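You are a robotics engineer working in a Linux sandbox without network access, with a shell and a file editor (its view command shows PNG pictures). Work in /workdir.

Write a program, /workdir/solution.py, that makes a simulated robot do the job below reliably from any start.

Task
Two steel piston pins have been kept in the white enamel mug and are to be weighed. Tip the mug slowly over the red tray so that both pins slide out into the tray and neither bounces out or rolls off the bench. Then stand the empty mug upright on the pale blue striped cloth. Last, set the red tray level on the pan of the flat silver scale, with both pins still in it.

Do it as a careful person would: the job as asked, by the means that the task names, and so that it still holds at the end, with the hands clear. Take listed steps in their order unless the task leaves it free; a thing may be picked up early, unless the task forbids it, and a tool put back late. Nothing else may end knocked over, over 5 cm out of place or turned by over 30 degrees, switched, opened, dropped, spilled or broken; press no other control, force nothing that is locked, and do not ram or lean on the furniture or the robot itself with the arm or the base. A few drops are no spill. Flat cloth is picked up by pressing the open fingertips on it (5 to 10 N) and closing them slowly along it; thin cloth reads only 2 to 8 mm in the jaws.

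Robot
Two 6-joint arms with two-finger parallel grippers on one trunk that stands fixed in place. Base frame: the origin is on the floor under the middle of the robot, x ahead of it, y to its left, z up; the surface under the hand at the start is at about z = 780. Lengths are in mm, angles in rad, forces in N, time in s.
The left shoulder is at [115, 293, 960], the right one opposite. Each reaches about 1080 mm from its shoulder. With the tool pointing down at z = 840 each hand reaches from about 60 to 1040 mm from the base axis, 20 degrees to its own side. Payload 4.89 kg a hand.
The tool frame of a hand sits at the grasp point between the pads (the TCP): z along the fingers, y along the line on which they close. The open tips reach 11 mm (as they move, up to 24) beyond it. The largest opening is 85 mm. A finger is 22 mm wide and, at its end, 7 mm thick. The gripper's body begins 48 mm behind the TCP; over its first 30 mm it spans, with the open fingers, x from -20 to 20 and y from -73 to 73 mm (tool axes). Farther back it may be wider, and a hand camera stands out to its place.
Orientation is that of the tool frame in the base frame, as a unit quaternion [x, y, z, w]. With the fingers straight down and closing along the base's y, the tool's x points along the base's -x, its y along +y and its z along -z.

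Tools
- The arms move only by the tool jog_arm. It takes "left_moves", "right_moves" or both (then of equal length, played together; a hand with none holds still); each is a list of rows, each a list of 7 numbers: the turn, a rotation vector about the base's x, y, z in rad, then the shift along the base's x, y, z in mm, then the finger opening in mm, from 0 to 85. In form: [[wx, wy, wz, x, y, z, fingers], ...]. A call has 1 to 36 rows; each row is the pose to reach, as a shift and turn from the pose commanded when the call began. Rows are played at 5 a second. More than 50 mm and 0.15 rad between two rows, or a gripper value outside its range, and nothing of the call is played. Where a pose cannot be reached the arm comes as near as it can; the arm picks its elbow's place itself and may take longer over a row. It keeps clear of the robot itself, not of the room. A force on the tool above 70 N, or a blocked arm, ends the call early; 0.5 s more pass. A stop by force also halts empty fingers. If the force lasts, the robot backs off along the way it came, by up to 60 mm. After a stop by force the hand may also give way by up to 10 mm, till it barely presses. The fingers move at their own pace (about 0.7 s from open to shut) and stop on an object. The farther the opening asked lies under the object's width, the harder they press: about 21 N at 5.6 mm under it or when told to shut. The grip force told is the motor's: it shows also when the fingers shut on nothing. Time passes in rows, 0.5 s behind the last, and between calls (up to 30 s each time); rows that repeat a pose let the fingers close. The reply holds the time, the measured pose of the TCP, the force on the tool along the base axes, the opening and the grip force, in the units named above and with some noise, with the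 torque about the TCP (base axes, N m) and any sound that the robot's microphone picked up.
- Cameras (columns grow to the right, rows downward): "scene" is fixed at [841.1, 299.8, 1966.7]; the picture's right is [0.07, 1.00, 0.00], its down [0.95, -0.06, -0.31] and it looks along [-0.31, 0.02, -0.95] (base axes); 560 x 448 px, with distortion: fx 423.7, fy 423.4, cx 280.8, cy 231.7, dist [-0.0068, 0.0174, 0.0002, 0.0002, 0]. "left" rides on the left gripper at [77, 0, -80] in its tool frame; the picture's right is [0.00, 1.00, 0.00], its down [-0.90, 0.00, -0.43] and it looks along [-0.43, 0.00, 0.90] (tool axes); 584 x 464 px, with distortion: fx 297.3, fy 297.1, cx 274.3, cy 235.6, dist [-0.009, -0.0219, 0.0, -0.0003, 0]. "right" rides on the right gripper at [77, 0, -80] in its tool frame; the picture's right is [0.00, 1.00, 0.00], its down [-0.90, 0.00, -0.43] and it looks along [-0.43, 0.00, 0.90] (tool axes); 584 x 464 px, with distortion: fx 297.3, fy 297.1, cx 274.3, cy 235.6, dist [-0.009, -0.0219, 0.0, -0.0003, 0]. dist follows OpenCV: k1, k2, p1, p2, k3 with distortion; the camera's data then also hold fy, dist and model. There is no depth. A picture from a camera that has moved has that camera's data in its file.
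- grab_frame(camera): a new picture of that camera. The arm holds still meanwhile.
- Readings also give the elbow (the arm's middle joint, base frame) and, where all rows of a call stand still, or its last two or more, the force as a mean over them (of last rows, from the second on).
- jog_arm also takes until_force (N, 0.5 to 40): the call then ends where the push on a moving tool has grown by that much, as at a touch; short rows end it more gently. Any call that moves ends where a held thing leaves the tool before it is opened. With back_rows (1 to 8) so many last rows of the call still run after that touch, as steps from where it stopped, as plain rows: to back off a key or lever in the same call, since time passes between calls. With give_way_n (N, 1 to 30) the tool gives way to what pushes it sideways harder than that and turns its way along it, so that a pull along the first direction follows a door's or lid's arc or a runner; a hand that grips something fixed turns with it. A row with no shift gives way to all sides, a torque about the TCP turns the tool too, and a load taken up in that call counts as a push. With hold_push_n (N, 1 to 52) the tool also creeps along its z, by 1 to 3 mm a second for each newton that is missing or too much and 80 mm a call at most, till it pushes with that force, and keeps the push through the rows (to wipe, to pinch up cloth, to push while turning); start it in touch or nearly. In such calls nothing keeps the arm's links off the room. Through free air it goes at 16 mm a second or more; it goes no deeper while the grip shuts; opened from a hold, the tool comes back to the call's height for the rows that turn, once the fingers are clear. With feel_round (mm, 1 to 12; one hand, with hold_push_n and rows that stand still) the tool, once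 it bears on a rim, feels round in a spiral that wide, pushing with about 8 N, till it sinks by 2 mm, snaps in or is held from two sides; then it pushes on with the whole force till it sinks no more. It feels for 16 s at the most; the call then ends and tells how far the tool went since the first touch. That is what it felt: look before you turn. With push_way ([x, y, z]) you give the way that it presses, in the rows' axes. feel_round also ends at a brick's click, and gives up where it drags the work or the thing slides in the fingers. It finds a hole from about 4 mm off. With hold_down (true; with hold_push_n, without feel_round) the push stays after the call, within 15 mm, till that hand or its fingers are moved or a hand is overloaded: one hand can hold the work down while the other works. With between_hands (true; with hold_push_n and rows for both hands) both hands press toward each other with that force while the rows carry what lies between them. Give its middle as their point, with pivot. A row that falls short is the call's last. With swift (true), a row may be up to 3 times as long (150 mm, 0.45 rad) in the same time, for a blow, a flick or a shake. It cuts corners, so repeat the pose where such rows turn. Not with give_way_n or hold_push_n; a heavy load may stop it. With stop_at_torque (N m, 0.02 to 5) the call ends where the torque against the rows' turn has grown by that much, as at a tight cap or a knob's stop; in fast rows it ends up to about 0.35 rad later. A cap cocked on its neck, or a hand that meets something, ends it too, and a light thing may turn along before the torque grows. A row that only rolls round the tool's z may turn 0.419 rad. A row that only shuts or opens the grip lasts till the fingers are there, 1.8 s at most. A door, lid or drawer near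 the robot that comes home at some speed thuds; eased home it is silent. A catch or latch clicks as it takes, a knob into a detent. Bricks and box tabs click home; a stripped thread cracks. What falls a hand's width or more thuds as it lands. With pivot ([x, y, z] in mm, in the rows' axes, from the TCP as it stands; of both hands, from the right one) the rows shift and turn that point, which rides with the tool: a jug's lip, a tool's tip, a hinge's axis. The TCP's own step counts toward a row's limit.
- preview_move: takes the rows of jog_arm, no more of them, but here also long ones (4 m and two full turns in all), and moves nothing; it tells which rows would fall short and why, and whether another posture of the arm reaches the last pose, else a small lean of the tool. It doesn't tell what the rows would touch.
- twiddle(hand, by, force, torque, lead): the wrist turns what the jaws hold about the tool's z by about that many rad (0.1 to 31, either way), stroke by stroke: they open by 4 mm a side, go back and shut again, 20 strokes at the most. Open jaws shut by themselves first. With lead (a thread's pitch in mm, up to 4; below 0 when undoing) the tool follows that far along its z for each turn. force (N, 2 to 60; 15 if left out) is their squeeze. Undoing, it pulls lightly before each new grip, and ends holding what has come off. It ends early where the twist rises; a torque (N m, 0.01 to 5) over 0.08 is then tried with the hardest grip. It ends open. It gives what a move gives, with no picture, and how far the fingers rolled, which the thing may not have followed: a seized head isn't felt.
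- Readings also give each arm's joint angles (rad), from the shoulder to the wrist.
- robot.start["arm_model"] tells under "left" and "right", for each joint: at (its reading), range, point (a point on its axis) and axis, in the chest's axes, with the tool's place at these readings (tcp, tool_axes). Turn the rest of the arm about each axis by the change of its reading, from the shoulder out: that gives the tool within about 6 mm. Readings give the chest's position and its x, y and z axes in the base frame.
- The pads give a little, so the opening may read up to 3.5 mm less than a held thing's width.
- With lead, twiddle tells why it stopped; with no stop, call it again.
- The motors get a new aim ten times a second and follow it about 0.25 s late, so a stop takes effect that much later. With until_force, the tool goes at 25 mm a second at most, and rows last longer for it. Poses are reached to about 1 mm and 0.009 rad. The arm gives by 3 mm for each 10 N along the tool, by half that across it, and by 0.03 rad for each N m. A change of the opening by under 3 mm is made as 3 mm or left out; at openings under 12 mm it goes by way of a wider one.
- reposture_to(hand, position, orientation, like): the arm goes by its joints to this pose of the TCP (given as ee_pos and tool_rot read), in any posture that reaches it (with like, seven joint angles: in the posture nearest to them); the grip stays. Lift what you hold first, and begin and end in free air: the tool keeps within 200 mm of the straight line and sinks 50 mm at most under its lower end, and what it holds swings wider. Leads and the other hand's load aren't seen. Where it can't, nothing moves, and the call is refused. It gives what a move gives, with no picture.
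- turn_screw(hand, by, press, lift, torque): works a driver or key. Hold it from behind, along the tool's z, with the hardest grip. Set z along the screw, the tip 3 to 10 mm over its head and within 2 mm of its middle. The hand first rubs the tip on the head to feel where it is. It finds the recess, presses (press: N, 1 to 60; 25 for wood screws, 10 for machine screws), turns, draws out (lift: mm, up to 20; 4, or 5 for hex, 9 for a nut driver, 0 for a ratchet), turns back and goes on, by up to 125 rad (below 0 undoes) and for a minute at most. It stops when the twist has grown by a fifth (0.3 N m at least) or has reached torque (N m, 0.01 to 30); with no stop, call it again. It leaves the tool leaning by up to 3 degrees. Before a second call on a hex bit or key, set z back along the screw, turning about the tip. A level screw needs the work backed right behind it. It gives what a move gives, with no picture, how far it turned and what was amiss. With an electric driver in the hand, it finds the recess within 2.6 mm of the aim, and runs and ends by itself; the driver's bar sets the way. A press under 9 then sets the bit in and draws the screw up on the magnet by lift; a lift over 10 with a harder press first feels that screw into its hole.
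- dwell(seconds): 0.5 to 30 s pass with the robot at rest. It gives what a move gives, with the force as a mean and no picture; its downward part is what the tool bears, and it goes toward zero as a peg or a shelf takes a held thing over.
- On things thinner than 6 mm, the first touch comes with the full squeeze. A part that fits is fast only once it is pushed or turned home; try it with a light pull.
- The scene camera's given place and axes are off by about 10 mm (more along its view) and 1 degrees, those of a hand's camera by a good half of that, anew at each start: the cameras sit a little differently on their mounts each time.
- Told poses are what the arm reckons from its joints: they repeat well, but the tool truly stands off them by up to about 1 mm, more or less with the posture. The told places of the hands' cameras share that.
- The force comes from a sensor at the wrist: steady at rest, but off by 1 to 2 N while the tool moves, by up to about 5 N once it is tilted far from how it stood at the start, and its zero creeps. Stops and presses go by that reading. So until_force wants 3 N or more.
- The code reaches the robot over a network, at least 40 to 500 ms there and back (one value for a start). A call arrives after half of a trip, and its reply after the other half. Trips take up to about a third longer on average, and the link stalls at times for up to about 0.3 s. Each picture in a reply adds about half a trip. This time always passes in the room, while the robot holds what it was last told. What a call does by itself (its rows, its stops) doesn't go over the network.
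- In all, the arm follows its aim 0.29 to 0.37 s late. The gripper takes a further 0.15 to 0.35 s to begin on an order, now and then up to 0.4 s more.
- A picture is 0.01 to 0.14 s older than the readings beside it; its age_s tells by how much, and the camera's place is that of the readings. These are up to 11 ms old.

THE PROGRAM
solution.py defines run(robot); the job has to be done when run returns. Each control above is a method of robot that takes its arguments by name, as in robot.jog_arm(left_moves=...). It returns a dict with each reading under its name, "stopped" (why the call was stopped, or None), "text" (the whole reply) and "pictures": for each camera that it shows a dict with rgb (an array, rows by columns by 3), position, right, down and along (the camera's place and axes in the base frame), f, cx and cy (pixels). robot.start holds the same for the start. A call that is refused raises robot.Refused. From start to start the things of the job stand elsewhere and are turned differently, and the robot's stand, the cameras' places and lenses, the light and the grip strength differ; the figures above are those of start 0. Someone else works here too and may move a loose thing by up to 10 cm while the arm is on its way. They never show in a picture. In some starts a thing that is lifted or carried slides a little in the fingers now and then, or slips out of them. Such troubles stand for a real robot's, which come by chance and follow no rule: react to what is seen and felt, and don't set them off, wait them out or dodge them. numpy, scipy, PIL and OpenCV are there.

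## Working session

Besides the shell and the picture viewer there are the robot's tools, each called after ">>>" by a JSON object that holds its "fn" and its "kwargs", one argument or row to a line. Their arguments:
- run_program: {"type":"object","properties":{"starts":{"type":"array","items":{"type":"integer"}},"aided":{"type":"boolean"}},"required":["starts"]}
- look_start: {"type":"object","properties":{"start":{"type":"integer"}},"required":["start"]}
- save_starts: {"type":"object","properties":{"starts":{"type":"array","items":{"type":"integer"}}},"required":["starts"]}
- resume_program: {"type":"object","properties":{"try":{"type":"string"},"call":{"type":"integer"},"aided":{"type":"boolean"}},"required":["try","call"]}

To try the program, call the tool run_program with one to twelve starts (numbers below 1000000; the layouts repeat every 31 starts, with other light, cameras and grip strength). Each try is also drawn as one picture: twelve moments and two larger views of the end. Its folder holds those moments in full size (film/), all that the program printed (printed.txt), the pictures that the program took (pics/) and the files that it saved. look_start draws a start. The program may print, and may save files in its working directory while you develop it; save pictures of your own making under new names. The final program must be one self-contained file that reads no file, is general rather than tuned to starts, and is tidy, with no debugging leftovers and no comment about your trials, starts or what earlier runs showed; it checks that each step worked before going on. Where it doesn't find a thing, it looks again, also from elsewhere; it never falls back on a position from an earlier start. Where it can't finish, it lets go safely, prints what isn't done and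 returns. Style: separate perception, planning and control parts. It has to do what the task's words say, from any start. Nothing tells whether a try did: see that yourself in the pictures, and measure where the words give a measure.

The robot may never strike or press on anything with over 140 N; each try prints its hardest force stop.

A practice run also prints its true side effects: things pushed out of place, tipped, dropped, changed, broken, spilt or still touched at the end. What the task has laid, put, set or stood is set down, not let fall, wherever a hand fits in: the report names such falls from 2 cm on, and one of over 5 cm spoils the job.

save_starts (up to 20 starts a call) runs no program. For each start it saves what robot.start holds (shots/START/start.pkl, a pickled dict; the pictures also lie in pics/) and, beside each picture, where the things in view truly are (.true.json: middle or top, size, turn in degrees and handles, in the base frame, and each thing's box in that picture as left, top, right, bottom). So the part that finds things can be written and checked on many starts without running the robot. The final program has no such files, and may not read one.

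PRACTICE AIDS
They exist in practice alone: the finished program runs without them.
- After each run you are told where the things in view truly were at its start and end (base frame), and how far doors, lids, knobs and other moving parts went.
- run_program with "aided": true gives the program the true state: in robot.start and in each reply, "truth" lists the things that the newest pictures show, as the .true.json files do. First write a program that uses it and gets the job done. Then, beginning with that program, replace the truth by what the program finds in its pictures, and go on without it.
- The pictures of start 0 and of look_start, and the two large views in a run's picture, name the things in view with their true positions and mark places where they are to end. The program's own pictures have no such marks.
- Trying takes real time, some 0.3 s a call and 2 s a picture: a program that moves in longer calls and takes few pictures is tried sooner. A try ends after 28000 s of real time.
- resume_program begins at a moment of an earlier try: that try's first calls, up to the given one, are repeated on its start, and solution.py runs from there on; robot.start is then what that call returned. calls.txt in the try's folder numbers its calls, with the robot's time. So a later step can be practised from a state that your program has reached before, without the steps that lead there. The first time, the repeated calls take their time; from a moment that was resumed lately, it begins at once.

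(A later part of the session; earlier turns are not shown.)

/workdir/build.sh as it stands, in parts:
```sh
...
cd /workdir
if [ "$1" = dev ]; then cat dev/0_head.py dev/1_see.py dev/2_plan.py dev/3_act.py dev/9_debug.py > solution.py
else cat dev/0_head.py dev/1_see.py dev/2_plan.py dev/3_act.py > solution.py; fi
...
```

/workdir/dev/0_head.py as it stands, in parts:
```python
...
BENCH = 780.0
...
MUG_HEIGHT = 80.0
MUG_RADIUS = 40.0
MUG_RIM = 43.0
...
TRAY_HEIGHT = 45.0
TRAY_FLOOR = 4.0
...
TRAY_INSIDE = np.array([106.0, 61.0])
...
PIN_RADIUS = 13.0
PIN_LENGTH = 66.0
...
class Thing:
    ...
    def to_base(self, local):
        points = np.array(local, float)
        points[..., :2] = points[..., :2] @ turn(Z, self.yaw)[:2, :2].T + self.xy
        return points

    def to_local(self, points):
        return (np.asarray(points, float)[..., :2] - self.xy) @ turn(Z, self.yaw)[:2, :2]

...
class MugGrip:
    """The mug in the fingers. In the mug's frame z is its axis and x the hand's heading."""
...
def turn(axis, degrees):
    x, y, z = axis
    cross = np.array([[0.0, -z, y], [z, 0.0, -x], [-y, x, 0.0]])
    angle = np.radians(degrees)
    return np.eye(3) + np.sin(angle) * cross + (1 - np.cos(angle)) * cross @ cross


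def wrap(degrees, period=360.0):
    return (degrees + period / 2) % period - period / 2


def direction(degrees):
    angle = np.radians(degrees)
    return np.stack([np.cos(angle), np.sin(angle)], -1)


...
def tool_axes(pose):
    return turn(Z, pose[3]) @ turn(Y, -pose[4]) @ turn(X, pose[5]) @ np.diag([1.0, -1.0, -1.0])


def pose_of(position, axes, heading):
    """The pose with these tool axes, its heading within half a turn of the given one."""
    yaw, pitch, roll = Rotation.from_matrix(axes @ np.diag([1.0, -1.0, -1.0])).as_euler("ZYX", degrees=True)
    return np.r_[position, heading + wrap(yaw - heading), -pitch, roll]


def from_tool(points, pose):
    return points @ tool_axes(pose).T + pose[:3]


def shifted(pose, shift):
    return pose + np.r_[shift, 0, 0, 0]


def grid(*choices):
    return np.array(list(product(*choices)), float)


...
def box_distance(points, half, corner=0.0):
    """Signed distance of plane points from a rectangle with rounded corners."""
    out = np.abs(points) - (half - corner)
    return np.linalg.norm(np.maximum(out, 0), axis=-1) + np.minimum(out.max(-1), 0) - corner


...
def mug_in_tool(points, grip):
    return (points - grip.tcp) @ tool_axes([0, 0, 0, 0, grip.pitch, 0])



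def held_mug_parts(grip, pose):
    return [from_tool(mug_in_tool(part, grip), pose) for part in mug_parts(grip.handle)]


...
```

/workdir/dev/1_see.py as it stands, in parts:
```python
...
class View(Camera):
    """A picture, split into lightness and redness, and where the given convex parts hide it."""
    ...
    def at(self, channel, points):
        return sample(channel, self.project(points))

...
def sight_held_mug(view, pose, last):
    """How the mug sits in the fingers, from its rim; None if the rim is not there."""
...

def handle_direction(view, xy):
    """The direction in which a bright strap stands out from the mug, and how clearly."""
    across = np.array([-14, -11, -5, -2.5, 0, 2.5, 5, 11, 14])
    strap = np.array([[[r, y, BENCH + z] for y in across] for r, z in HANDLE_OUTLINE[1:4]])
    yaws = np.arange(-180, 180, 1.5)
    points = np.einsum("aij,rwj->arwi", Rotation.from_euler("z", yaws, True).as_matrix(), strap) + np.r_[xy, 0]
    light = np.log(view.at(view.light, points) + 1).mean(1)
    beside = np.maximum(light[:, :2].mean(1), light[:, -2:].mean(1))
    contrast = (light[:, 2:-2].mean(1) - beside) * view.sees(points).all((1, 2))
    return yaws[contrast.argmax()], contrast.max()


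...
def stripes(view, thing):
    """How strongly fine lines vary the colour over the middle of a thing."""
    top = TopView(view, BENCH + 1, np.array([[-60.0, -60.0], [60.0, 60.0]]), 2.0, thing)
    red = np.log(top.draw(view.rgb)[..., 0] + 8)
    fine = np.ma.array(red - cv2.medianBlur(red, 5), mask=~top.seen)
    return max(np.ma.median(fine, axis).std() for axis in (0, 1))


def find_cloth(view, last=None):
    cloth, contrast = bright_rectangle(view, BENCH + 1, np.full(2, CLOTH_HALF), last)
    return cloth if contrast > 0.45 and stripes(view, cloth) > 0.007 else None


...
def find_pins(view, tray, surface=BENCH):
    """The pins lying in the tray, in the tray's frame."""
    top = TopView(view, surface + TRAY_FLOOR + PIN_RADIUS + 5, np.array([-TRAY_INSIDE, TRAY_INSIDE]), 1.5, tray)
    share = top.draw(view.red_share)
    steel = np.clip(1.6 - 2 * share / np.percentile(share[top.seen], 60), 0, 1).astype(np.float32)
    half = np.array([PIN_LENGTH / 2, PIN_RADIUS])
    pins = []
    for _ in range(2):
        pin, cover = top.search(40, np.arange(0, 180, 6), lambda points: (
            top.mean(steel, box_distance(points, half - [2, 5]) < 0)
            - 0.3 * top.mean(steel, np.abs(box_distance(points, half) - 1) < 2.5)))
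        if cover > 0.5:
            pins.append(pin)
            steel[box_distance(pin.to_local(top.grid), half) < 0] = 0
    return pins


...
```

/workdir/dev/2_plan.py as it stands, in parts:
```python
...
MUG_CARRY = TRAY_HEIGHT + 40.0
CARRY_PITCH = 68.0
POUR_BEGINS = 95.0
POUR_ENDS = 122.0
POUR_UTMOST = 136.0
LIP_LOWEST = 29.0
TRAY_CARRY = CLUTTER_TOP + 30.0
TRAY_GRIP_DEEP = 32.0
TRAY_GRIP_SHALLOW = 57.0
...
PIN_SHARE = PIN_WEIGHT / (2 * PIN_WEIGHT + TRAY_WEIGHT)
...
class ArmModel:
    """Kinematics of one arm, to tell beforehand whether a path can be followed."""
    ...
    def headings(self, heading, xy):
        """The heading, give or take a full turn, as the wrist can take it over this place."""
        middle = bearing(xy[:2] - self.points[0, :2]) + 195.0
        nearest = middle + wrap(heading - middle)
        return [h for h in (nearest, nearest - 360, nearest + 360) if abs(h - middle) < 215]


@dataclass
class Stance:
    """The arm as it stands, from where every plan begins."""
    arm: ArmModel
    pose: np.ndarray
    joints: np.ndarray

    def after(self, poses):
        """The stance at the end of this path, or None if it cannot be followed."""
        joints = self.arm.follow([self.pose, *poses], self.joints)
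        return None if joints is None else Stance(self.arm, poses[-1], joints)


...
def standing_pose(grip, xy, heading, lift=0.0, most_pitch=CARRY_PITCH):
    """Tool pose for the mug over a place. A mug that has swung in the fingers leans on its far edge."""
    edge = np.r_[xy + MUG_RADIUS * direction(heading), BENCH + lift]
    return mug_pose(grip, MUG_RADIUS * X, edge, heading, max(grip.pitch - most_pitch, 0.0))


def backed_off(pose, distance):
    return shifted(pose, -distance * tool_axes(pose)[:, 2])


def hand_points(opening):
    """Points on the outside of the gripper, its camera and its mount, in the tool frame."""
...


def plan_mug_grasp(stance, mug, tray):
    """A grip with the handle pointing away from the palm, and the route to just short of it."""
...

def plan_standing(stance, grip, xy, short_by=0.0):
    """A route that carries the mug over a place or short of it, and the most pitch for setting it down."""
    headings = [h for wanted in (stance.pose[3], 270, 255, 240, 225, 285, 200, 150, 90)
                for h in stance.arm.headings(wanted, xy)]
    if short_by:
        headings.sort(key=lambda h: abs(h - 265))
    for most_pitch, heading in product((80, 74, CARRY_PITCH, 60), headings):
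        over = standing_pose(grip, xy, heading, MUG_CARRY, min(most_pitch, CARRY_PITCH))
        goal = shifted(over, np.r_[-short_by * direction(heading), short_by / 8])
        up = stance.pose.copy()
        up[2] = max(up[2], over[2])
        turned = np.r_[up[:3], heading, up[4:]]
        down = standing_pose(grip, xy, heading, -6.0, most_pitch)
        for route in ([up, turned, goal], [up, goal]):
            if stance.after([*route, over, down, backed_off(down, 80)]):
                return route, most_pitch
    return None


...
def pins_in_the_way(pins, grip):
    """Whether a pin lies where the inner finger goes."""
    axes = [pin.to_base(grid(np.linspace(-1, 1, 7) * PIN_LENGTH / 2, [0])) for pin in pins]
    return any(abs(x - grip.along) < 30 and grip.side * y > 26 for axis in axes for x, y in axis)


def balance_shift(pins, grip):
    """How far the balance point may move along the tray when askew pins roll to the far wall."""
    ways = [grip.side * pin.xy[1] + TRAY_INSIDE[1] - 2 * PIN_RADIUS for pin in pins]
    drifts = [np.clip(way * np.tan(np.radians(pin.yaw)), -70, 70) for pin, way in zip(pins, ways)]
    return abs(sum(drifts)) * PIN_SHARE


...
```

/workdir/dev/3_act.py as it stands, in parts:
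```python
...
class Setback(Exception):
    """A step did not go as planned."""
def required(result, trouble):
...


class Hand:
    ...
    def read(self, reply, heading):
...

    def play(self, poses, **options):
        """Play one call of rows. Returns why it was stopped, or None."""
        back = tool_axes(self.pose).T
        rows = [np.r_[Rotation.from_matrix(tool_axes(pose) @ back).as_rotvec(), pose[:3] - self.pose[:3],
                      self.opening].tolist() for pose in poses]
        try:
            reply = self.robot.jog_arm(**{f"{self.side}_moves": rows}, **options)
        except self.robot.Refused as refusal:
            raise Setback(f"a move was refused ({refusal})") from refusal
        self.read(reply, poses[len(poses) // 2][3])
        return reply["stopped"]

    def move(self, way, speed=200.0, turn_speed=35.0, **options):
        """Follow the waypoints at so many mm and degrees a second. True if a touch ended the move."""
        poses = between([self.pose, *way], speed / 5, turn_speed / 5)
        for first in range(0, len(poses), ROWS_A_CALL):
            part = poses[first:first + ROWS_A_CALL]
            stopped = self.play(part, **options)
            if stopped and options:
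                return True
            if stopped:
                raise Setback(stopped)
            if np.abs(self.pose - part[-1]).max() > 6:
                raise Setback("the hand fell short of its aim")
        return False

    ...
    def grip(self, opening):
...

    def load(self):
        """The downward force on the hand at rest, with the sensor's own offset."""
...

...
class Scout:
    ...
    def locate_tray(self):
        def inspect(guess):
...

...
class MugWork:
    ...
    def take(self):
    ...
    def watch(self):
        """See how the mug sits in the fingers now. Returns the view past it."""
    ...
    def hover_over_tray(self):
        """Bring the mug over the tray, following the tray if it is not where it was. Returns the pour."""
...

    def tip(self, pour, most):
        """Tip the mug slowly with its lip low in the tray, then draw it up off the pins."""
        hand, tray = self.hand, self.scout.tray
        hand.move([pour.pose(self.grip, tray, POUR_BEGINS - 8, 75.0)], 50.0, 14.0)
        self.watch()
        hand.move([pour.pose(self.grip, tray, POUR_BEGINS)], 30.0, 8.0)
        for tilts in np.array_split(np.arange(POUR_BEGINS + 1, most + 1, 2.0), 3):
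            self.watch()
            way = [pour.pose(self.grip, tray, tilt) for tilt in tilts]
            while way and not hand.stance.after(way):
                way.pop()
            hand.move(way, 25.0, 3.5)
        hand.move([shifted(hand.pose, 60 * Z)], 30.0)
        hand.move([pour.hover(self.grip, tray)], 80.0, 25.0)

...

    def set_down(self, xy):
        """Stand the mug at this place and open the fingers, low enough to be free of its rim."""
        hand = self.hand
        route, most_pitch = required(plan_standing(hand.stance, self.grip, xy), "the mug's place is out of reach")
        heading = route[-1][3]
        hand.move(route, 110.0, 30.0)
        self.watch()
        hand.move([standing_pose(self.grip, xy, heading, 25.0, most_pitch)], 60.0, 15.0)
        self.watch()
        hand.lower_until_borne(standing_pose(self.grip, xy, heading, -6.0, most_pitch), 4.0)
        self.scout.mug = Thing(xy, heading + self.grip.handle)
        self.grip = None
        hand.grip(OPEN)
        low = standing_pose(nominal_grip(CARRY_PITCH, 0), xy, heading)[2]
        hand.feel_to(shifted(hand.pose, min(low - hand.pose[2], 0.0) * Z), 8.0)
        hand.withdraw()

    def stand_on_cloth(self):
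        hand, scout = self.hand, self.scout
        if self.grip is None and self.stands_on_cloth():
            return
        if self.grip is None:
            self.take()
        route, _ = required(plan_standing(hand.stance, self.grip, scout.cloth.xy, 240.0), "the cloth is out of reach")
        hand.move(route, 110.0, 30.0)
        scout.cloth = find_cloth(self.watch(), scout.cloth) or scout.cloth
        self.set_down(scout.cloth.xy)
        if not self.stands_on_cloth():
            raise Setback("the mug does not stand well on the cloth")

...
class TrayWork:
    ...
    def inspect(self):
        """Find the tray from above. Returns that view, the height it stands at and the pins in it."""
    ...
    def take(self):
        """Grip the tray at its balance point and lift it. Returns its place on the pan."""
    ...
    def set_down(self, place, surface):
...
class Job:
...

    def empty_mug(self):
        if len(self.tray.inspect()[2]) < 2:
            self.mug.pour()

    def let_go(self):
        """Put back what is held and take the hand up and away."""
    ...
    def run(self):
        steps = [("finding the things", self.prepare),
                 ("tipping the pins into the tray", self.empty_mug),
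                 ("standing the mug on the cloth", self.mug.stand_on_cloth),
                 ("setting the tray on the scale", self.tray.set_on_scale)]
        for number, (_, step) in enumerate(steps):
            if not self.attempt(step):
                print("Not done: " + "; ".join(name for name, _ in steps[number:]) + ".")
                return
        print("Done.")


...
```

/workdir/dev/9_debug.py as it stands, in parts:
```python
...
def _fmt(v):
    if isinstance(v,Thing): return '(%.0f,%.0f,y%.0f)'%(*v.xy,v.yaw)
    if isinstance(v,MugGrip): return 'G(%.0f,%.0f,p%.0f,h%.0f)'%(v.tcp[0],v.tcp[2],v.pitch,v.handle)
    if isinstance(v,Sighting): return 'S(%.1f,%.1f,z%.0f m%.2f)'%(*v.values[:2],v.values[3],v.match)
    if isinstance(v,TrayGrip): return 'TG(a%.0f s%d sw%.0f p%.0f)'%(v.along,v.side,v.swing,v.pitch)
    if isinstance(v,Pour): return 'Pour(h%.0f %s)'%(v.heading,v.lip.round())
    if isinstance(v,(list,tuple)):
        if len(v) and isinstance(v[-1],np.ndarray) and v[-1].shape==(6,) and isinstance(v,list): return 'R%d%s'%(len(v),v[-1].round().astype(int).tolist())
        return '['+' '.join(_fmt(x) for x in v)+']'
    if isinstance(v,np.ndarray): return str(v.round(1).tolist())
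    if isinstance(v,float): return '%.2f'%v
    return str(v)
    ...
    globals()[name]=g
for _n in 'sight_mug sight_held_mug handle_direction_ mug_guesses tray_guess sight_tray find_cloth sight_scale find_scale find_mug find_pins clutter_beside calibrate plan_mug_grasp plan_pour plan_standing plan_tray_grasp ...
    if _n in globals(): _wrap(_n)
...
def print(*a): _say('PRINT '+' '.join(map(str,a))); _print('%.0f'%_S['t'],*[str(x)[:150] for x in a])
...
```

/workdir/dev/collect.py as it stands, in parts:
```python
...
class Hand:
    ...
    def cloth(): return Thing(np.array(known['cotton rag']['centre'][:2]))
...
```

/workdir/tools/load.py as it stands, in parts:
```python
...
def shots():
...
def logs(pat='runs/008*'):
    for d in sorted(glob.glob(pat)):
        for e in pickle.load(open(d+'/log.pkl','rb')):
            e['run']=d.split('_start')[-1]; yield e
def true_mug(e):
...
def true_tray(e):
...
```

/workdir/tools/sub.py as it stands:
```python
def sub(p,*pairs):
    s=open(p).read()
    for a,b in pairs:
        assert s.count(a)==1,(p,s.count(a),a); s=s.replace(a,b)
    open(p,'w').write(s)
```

View /workdir/view/a.png

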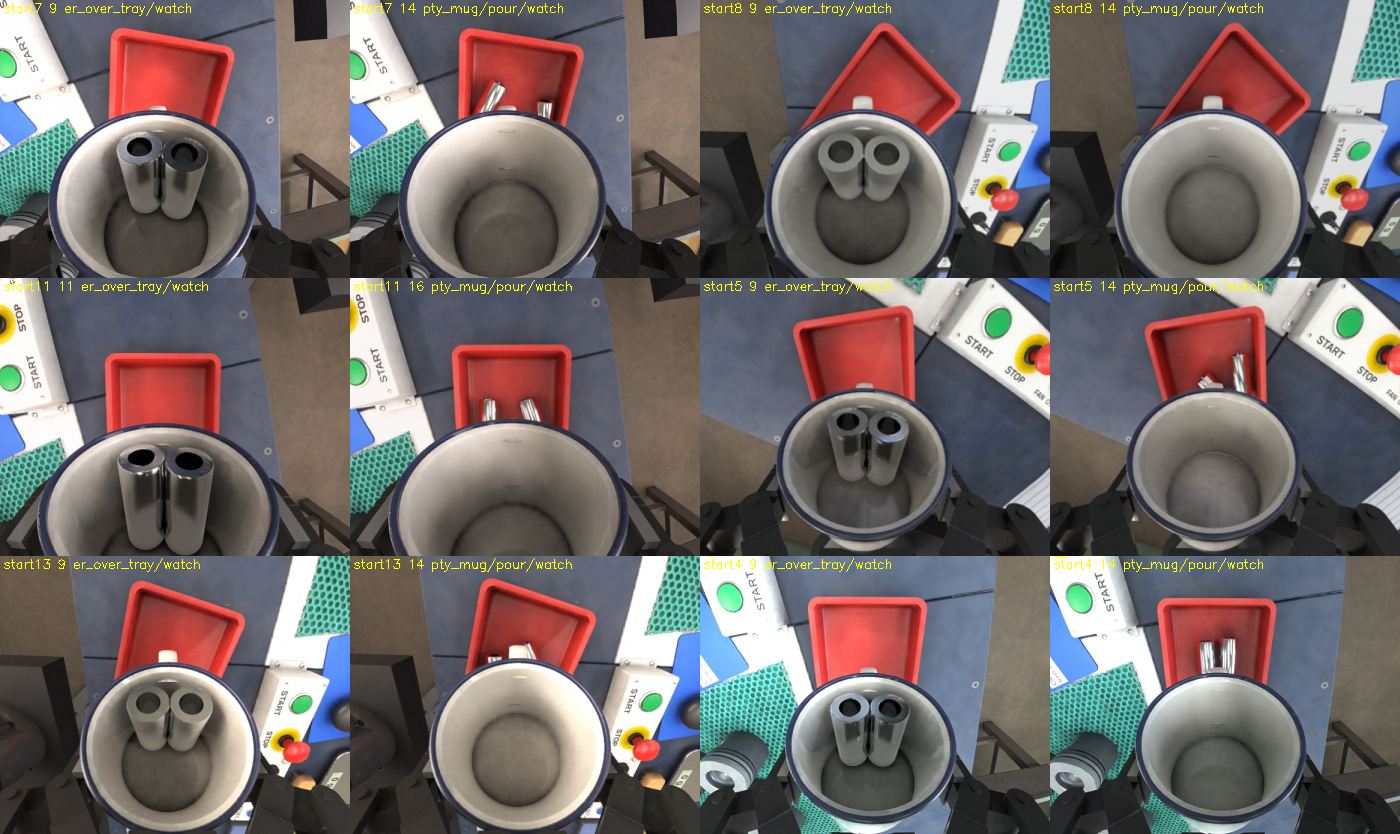

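```bash
cd /workdir && cat > tools/t_empty.py <<'EOF'
exec(open('tools/load.py').read())
np.set_printoptions(precision=2)
def wall_edges(view, pose, grip):
    wall = np.array([np.c_[36 * direction(np.arange(-60, 61, 2.0)), np.full(61, z)] for z in range(30, 64, 3)])
    light = np.log(view.at(view.light, from_tool(mug_in_tool(wall, grip), pose)) + 1)
    return np.median(np.abs(light[:, 2:] - light[:, :-2]).max(1))
B=[];A=[]
for e in logs('runs/01[0-3]*'):
    if e['tag'].endswith('hover_over_tray/watch') or e['tag'].endswith('pour/watch'):
        v=View(e['pic'],e['mount']); g=MugGrip(**e['grip']); g=sight_held_mug(v,e['pose'],g) or g
        (B if 'hover' in e['tag'] else A).append(wall_edges(v,e['pose'],g))
print(np.array(B));print(np.array(A))
EOF
python3 tools/t_empty.py
```

```text
Traceback (most recent call last):
  File "/workdir/tools/t_empty.py", line 8, in <module>
    for e in logs('runs/01[0-3]*'):
             ~~~~^^^^^^^^^^^^^^^^^
  File "<string>", line 19, in logs
FileNotFoundError: [Errno 2] No such file or directory: 'runs/012_start15/log.pkl'
```

```bash
cd /workdir && sed -i "s#for d in sorted(glob.glob(pat)):#for d in sorted(x[:-8] for x in glob.glob(pat+'/log.pkl')):#" tools/load.py && python3 tools/t_empty.py
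```

```text
[1.71 1.59 1.14 1.56 1.59 1.56 1.48 1.16 1.74 1.2  1.69 1.62 1.12 1.45]
[0.04 0.07 0.06 0.06 0.05 0.07 0.05 0.06 0.07 0.05 0.05 0.05 0.03 0.05]
```

```bash
cd /workdir && rm -rf dev_old && cp -r dev dev_old && cat > /tmp/ed1.py <<'EOF'
exec(open('tools/sub.py').read())
sub('dev/0_head.py',
('''@dataclass
class MugGrip:''','''@dataclass
class Pin(Thing):
    on_end: bool = False


@dataclass
class MugGrip:'''),
('''0, 0, grip.pitch, 0])



def held''','''0, 0, grip.pitch, 0])


def held'''),
('''def from_tool(points, pose):''','''def turn_between(pose, other):
    """The rotation vector, in rad, that turns the tool from one pose into the other."""
    return Rotation.from_matrix(tool_axes(other) @ tool_axes(pose).T).as_rotvec()


def from_tool(points, pose):'''))
sub('dev/1_see.py',
('''def handle_direction(view, xy):''','''def mug_is_empty(view, pose, grip):
    """Whether the lower wall of the tipped mug is smooth, with no pin lying on it."""
    arc = 36.0 * direction(np.arange(-60, 61, 2.0))
    wall = np.array([np.c_[arc, np.full(len(arc), z)] for z in range(30, 64, 3)])
    light = np.log(view.at(view.light, from_tool(mug_in_tool(wall, grip), pose)) + 1)
    return np.median(np.abs(light[:, 2:] - light[:, :-2]).max(1)) < 0.35


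def handle_direction(view, xy):'''),
('''    return cloth if contrast > 0.45 and stripes(view, cloth) > 0.007 else None''',
'''    striped = max(stripes(view, replace(cloth, yaw=cloth.yaw + off)) for off in (-6, -3, 0, 3, 6))
    return cloth if contrast > 0.45 and striped > 0.008 else None'''),
('''    """The pins lying in the tray, in the tray's frame."""''','''    """The pins in the tray, in the tray's frame: first those that lie, then any that stands on end."""'''),
('''    half = np.array([PIN_LENGTH / 2, PIN_RADIUS])
    pins = []
    for _ in range(2):
        pin, cover''','''    pins = []
    for on_end in (False, False, True, True):
        if len(pins) == 2:
            break
        half = np.array([PIN_RADIUS if on_end else PIN_LENGTH / 2, PIN_RADIUS])
        pin, cover'''),
('''            pins.append(pin)
            steel[box_distance(pin.to_local(top.grid), half) < 0] = 0''',
'''            pins.append(Pin(pin.xy, pin.yaw, on_end))
            steel[box_distance(pin.to_local(top.grid), half) < 10 * on_end] = 0'''))
s=open('dev/2_plan.py').read()
a=s.index('def plan_standing('); b=s.index('@dataclass\nclass TrayGrip')
s=s[:a]+'''def carrying_headings(stance, xy):
    return [heading for wanted in (stance.pose[3], 270, 255, 240, 225, 285, 200, 150, 90)
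            for heading in stance.arm.headings(wanted, xy)]


def plan_carry(stance, goal, then=()):
    """A low route for the held mug to the goal such that the poses after it can be followed too."""
    up = stance.pose.copy()
    up[2] = max(up[2], goal[2])
    routes = ([up, np.r_[up[:3], goal[3], up[4:]], goal], [up, goal])
    return next((route for route in routes if stance.after([*route, *then])), None)


def plan_look_past_mug(stance, xy):
    """A route to a pose from which the camera sees this place beyond the held mug."""
    for heading in sorted(carrying_headings(stance, xy), key=lambda h: abs(h - 265)):
        route = plan_carry(stance, np.r_[xy - 235.0 * direction(heading), BENCH + 190.0, heading, 36.0, 0.0])
        if route:
            return route
    return None


def plan_standing(stance, grip, xy):
    """A route that carries the mug over a place, and the most pitch for setting it down there."""
    for most_pitch, heading in product((80, 74, CARRY_PITCH, 60), carrying_headings(stance, xy)):
        over = standing_pose(grip, xy, heading, MUG_CARRY, min(most_pitch, CARRY_PITCH))
        down = standing_pose(grip, xy, heading, -6.0, most_pitch)
        route = plan_carry(stance, over, [down, backed_off(down, 80)])
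        if route:
            return route, most_pitch
    return None


@dataclass
class Pour:
    """A way of pouring: its direction, and how far the mug is turned about its own axis."""
    heading: float
    spin: float

    def lip_on_bench(self, grip, tray, tilt):
        """Tool pose that would put the lip on the bench, so far short of the tray's middle that the pins land there."""
        mug_axes = turn(Z, self.heading) @ turn(Y, tilt) @ turn(Z, self.spin)
        lip = np.r_[MUG_RIM * direction(-self.spin), MUG_HEIGHT]
        place = np.r_[tray.xy - 30.0 * direction(self.heading), BENCH]
        axes = mug_axes @ tool_axes([0, 0, 0, 0, grip.pitch, 0])
        return pose_of(place + mug_axes @ (grip.tcp - lip), axes, self.heading)

    def lip_height(self, grip, tray, tilt):
        """How low the lip can go at this tilt with mug and hand clear of the tray."""
        pose = self.lip_on_bench(grip, tray, tilt)
        mug = np.vstack(held_mug_parts(grip, pose))
        inside = box_distance(tray.to_local(mug), TRAY_INSIDE) < -7
        mug_needs = np.where(inside, TRAY_FLOOR, TRAY_HEIGHT) - mug[:, 2]
        hand_needs = TRAY_HEIGHT - from_tool(hand_points(2 * MUG_RADIUS), pose)[:, 2]
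        return max(BENCH + max(mug_needs.max(), hand_needs.max()) + 5, LIP_LOWEST)

    def pose(self, grip, tray, tilt, least=0.0):
        return shifted(self.lip_on_bench(grip, tray, tilt), max(self.lip_height(grip, tray, tilt), least) * Z)

    def hover(self, grip, tray):
        """The hand hangs over the tray where it sees the far end, and the pins still stay in the mug."""
        heading = self.lip_on_bench(grip, tray, POUR_BEGINS)[3]
        xy = tray.xy + 15.0 * direction(self.heading)
        return np.r_[xy, BENCH + 185.0, heading, max(grip.pitch - 70.0, 0.0), 0.0]


def plan_pour(stance, grip, tray):
    """Pour from low down and along the tray, as nearly as the wrist allows. Also the route to the hover."""
    def drawback(pour):
        skew = wrap(pour.heading - tray.yaw, 180)
        return (pour.lip_height(grip, tray, 110) + abs(skew) / 3 + abs(pour.spin) / 5
                + abs(pour.heading - stance.pose[3]) / 100)

    skews = [0] + [sign * skew for skew in (8, 16, 24, 34, 46, 60, 80) for sign in (1, -1)]
    pours = [Pour(heading, spin) for end, skew, spin in product((0, 180), skews, (0, 15, -15, 28, -28))
             for heading in stance.arm.headings(tray.yaw + end + skew, tray.xy)]
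    for pour in sorted(pours, key=drawback):
        hover = pour.hover(grip, tray)
        plumb = np.r_[hover[:3], stance.pose[3], hover[4:]]
        level = np.r_[tray.xy, stance.pose[2:]]
        for route in ([level, plumb, hover], [plumb, hover]):
            arrived = stance.after(route)
            if arrived:
                tipping = [pour.pose(grip, tray, tilt) for tilt in (POUR_BEGINS, 110, POUR_ENDS + 4)]
                if arrived.after([*tipping, shifted(tipping[-1], 60 * Z), hover]):
                    return pour, route
                break
    return None


'''+s[b:]
open('dev/2_plan.py','w').write(s)
sub('dev/2_plan.py',
('''    """Whether a pin lies where the inner finger goes."""
    axes = [pin.to_base(grid(np.linspace(-1, 1, 7) * PIN_LENGTH / 2, [0])) for pin in pins]
    return any(abs(x - grip.along) < 30 and grip.side * y > 26 for axis in axes for x, y in axis)
''','''    """Whether a pin lies where the inner finger goes, or stands where its knuckle does."""
    def in_the_way(pin):
        axis = pin.to_base(grid([0] if pin.on_end else np.linspace(-1, 1, 7) * PIN_LENGTH / 2, [0]))
        return any(abs(x - grip.along) < 30 and grip.side * y > (0 if pin.on_end else 26) for x, y in axis)

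    return any(in_the_way(pin) for pin in pins)
'''),
('''    ways = [grip.side * pin.xy[1] + TRAY_INSIDE[1] - 2 * PIN_RADIUS for pin in pins]
    drifts = [np.clip(way * np.tan(np.radians(pin.yaw)), -70, 70) for pin, way in zip(pins, ways)]
    return abs(sum(drifts)) * PIN_SHARE''','''    def drift(pin):
        way = grip.side * pin.xy[1] + TRAY_INSIDE[1] - 2 * PIN_RADIUS
        return np.clip(way * np.tan(np.radians(pin.yaw)), -70, 70)

    return abs(sum(drift(pin) for pin in pins if not pin.on_end)) * PIN_SHARE'''),
('LIP_LOWEST = 29.0\n','LIP_LOWEST = 29.0\nLIP_OVER_PINS = 40.0\n'))
s=open('dev/3_act.py').read()
a=s.index('    def tip(self'); b=s.index('    def set_down(self, xy)')
s=s[:a]+'''    def tip(self, pour, most, least_height):
        """Tip the mug slowly with its lip low in the tray, then draw it up off the pins."""
        hand, tray = self.hand, self.scout.tray
        hand.move([pour.pose(self.grip, tray, POUR_BEGINS - 8, 75.0)], 50.0, 14.0)
        self.watch()
        hand.move([pour.pose(self.grip, tray, POUR_BEGINS, least_height)], 30.0, 8.0)
        for tilts in np.array_split(np.arange(POUR_BEGINS + 1, most + 1, 2.0), 3):
            self.watch()
            way = [pour.pose(self.grip, tray, tilt, least_height) for tilt in tilts]
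            while way and not hand.stance.after(way):
                way.pop()
            hand.move(way, 25.0, 3.5)
        hand.move([shifted(hand.pose, 60 * Z)], 30.0)
        hand.move([pour.hover(self.grip, tray)], 80.0, 25.0)
        self.watch()

    def is_empty(self):
        return mug_is_empty(View(self.scout.picture, self.scout.mount), self.hand.pose, self.grip)

    def pour(self):
        """Tip the pins into the tray; if one stays behind, tip again and farther."""
        self.scout.locate_tray()
        self.take()
        for most, least_height in ((POUR_ENDS, LIP_LOWEST), (POUR_UTMOST, LIP_OVER_PINS)):
            pour = self.hover_over_tray()
            if self.grip.tcp[0] < -16:
                raise Setback("the mug has slid to the fingertips")
            if not self.is_empty():
                self.tip(pour, most, least_height)
            if self.is_empty():
                return
        raise Setback("the pins did not both come out")

'''+s[b:]
open('dev/3_act.py','w').write(s)
sub('dev/3_act.py',
('''        back = tool_axes(self.pose).T
        rows = [np.r_[Rotation.from_matrix(tool_axes(pose) @ back).as_rotvec(), pose[:3] - self.pose[:3],
                      self.opening].tolist() for pose in poses]
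''','''        rows = [np.r_[turn_between(self.pose, pose), pose[:3] - self.pose[:3], self.opening].tolist()
                for pose in poses]
'''),
('''            if np.abs(self.pose - part[-1]).max() > 6:
''','''            if np.linalg.norm(self.pose[:3] - part[-1][:3]) > 8 or np.linalg.norm(turn_between(self.pose, part[-1])) > 0.1:
'''),
('''        route, _ = required(plan_standing(hand.stance, self.grip, scout.cloth.xy, 240.0), "the cloth is out of reach")
        hand.move(route, 110.0, 30.0)
        scout.cloth = find_cloth(self.watch(), scout.cloth) or scout.cloth
''','''        hand.move(plan_look_past_mug(hand.stance, scout.cloth.xy) or [], 110.0, 30.0)
        scout.cloth = find_cloth(self.watch(), scout.cloth) or scout.cloth
'''),
('''    def empty_mug(self):
        if len(self.tray.inspect()[2]) < 2:
            self.mug.pour()

''',''),
('self.empty_mug)','self.mug.pour)'))
sub('dev/9_debug.py',
("return 'Pour(h%.0f %s)'%(v.heading,v.lip.round())","return 'Pour(h%.0f sp%d)'%(v.heading,v.spin)"),
("plan_standing plan_tray_grasp","plan_standing plan_look_past_mug mug_is_empty plan_tray_grasp"),
("    if isinstance(v,Thing): return","    if isinstance(v,Pin) and v.on_end: return '(%.0f,%.0f,END)'%(*v.xy,)\n    if isinstance(v,Thing): return"))
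EOF
python3 /tmp/ed1.py && ./build.sh dev && cat > tools/feas4.py <<'EOF'
exec(open('tools/load.py').read())
np.set_printoptions(precision=0,suppress=True,linewidth=200)
st=pickle.load(open('shots/0/start.pkl','rb'))
arm=ArmModel(st,'left')
S=Stance(arm,np.r_[st['left_ee_pos'],180,0,0],np.array(st['left_joint angles'])[arm.used])
for e in shots():
    if e['cam']!='scene' or 'red reject tray' not in e['known']: continue
    tray=true_tray(e); mug=true_mug(e); grip,r=plan_mug_grasp(S,mug,tray); H=S.after(r+[standing_pose(grip,mug.xy,r[-1][3],85)])
    t=time.time(); pour,route=plan_pour(H,grip,tray); t=time.time()-t
    A=H.after(route); cl=mug.xy+[23,-242]
    lk=plan_look_past_mug(A,cl); B=A.after(lk); ps=plan_standing(B,grip,cl)
    print(e['run'],tray.xy,'y%d p%d h%d'%(tray.yaw,grip.pitch,grip.handle),'pour h%d sk%d sp%d'%(pour.heading,wrap(pour.heading-tray.yaw,180),pour.spin),np.array([pour.lip_height(grip,tray,x) for x in (95,102,106,110,114,122)]),'hov',route[-1][3].round(),'%.1fs'%t,'look',len(lk),lk[-1][3].round(),'stand',ps[0][-1][3].round(),ps[1])
EOF
python3 tools/feas4.py
```

```text
1476 solution.py
s0 [432. 769.] y-3 p68 h0 pour h357 sk0 sp0 [40. 34. 31. 29. 29. 29.] hov 357.0 0.6s look 3 270.0 stand 270.0 80
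s1 [460. 682.] y-98 p68 h0 pour h262 sk0 sp0 [40. 34. 31. 29. 29. 29.] hov 262.0 0.6s look 3 262.0 stand 262.0 80
s2 [379. 697.] y71 p68 h0 pour h251 sk0 sp0 [40. 34. 31. 29. 29. 29.] hov 251.0 0.6s look 3 270.0 stand 270.0 80
s3 [302. 811.] y-172 p68 h0 pour h188 sk0 sp0 [40. 34. 31. 29. 29. 29.] hov 188.0 0.6s look 3 270.0 stand 270.0 80
s4 [456. 712.] y-100 p68 h0 pour h260 sk0 sp0 [40. 34. 31. 29. 29. 29.] hov 260.0 0.6s look 3 260.0 stand 260.0 80
s5 [374. 653.] y37 p62 h0 pour h389 sk-8 sp0 [40. 34. 31. 29. 29. 37.] hov 389.0 0.7s look 3 270.0 stand 270.0 80
s6 [308. 557.] y-73 p68 h0 pour h107 sk0 sp0 [40. 34. 31. 29. 29. 29.] hov 107.0 0.4s look 3 270.0 stand 255.0 80
s7 [394. 608.] y-115 p68 h0 pour h253 sk8 sp0 [40. 34. 31. 29. 29. 29.] hov 253.0 0.5s look 3 270.0 stand 255.0 80
s8 [384. 594.] y52 p56 h0 pour h412 sk0 sp-15 [40. 33. 30. 32. 39. 54.] hov 401.0 1.0s look 3 270.0 stand 270.0 80
s9 [444. 632.] y-136 p68 h0 pour h224 sk0 sp0 [40. 34. 31. 29. 29. 29.] hov 224.0 0.4s look 3 270.0 stand 270.0 80
s10 [311. 822.] y-25 p68 h0 pour h335 sk0 sp0 [40. 34. 31. 29. 29. 29.] hov 335.0 0.3s look 3 270.0 stand 270.0 80
s11 [430. 698.] y77 p68 h0 pour h257 sk0 sp0 [40. 34. 31. 29. 29. 29.] hov 257.0 0.4s look 3 270.0 stand 270.0 80
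s12 [356. 488.] y-148 p56 h0 pour h392 sk0 sp-15 [40. 33. 30. 32. 39. 54.] hov 381.0 1.0s look 3 270.0 stand 270.0 80
s13 [342. 539.] y77 p56 h0 pour h257 sk0 sp-15 [40. 33. 30. 32. 39. 54.] hov 246.0 0.6s look 3 270.0 stand 270.0 80
s14 [421. 767.] y129 p68 h0 pour h309 sk0 sp0 [40. 34. 31. 29. 29. 29.] hov 309.0 0.3s look 3 270.0 stand 255.0 80
s15 [329. 513.] y-22 p56 h0 pour h338 sk0 sp0 [40. 34. 31. 29. 34. 48.] hov 338.0 0.3s look 3 270.0 stand 270.0 80
s16 [399. 792.] y-136 p68 h0 pour h224 sk0 sp0 [40. 34. 31. 29. 29. 29.] hov 224.0 0.4s look 3 270.0 stand 270.0 80
s17 [318. 537.] y-132 p56 h0 pour h408 sk0 sp-15 [40. 33. 30. 32. 39. 54.] hov 397.0 1.1s look 3 270.0 stand 270.0 80
s18 [358. 782.] y-127 p68 h0 pour h233 sk0 sp0 [40. 34. 31. 29. 29. 29.] hov 233.0 0.5s look 3 270.0 stand 270.0 80
s19 [352. 819.] y4 p68 h0 pour h184 sk0 sp0 [40. 34. 31. 29. 29. 29.] hov 184.0 0.4s look 3 270.0 stand 270.0 80
```

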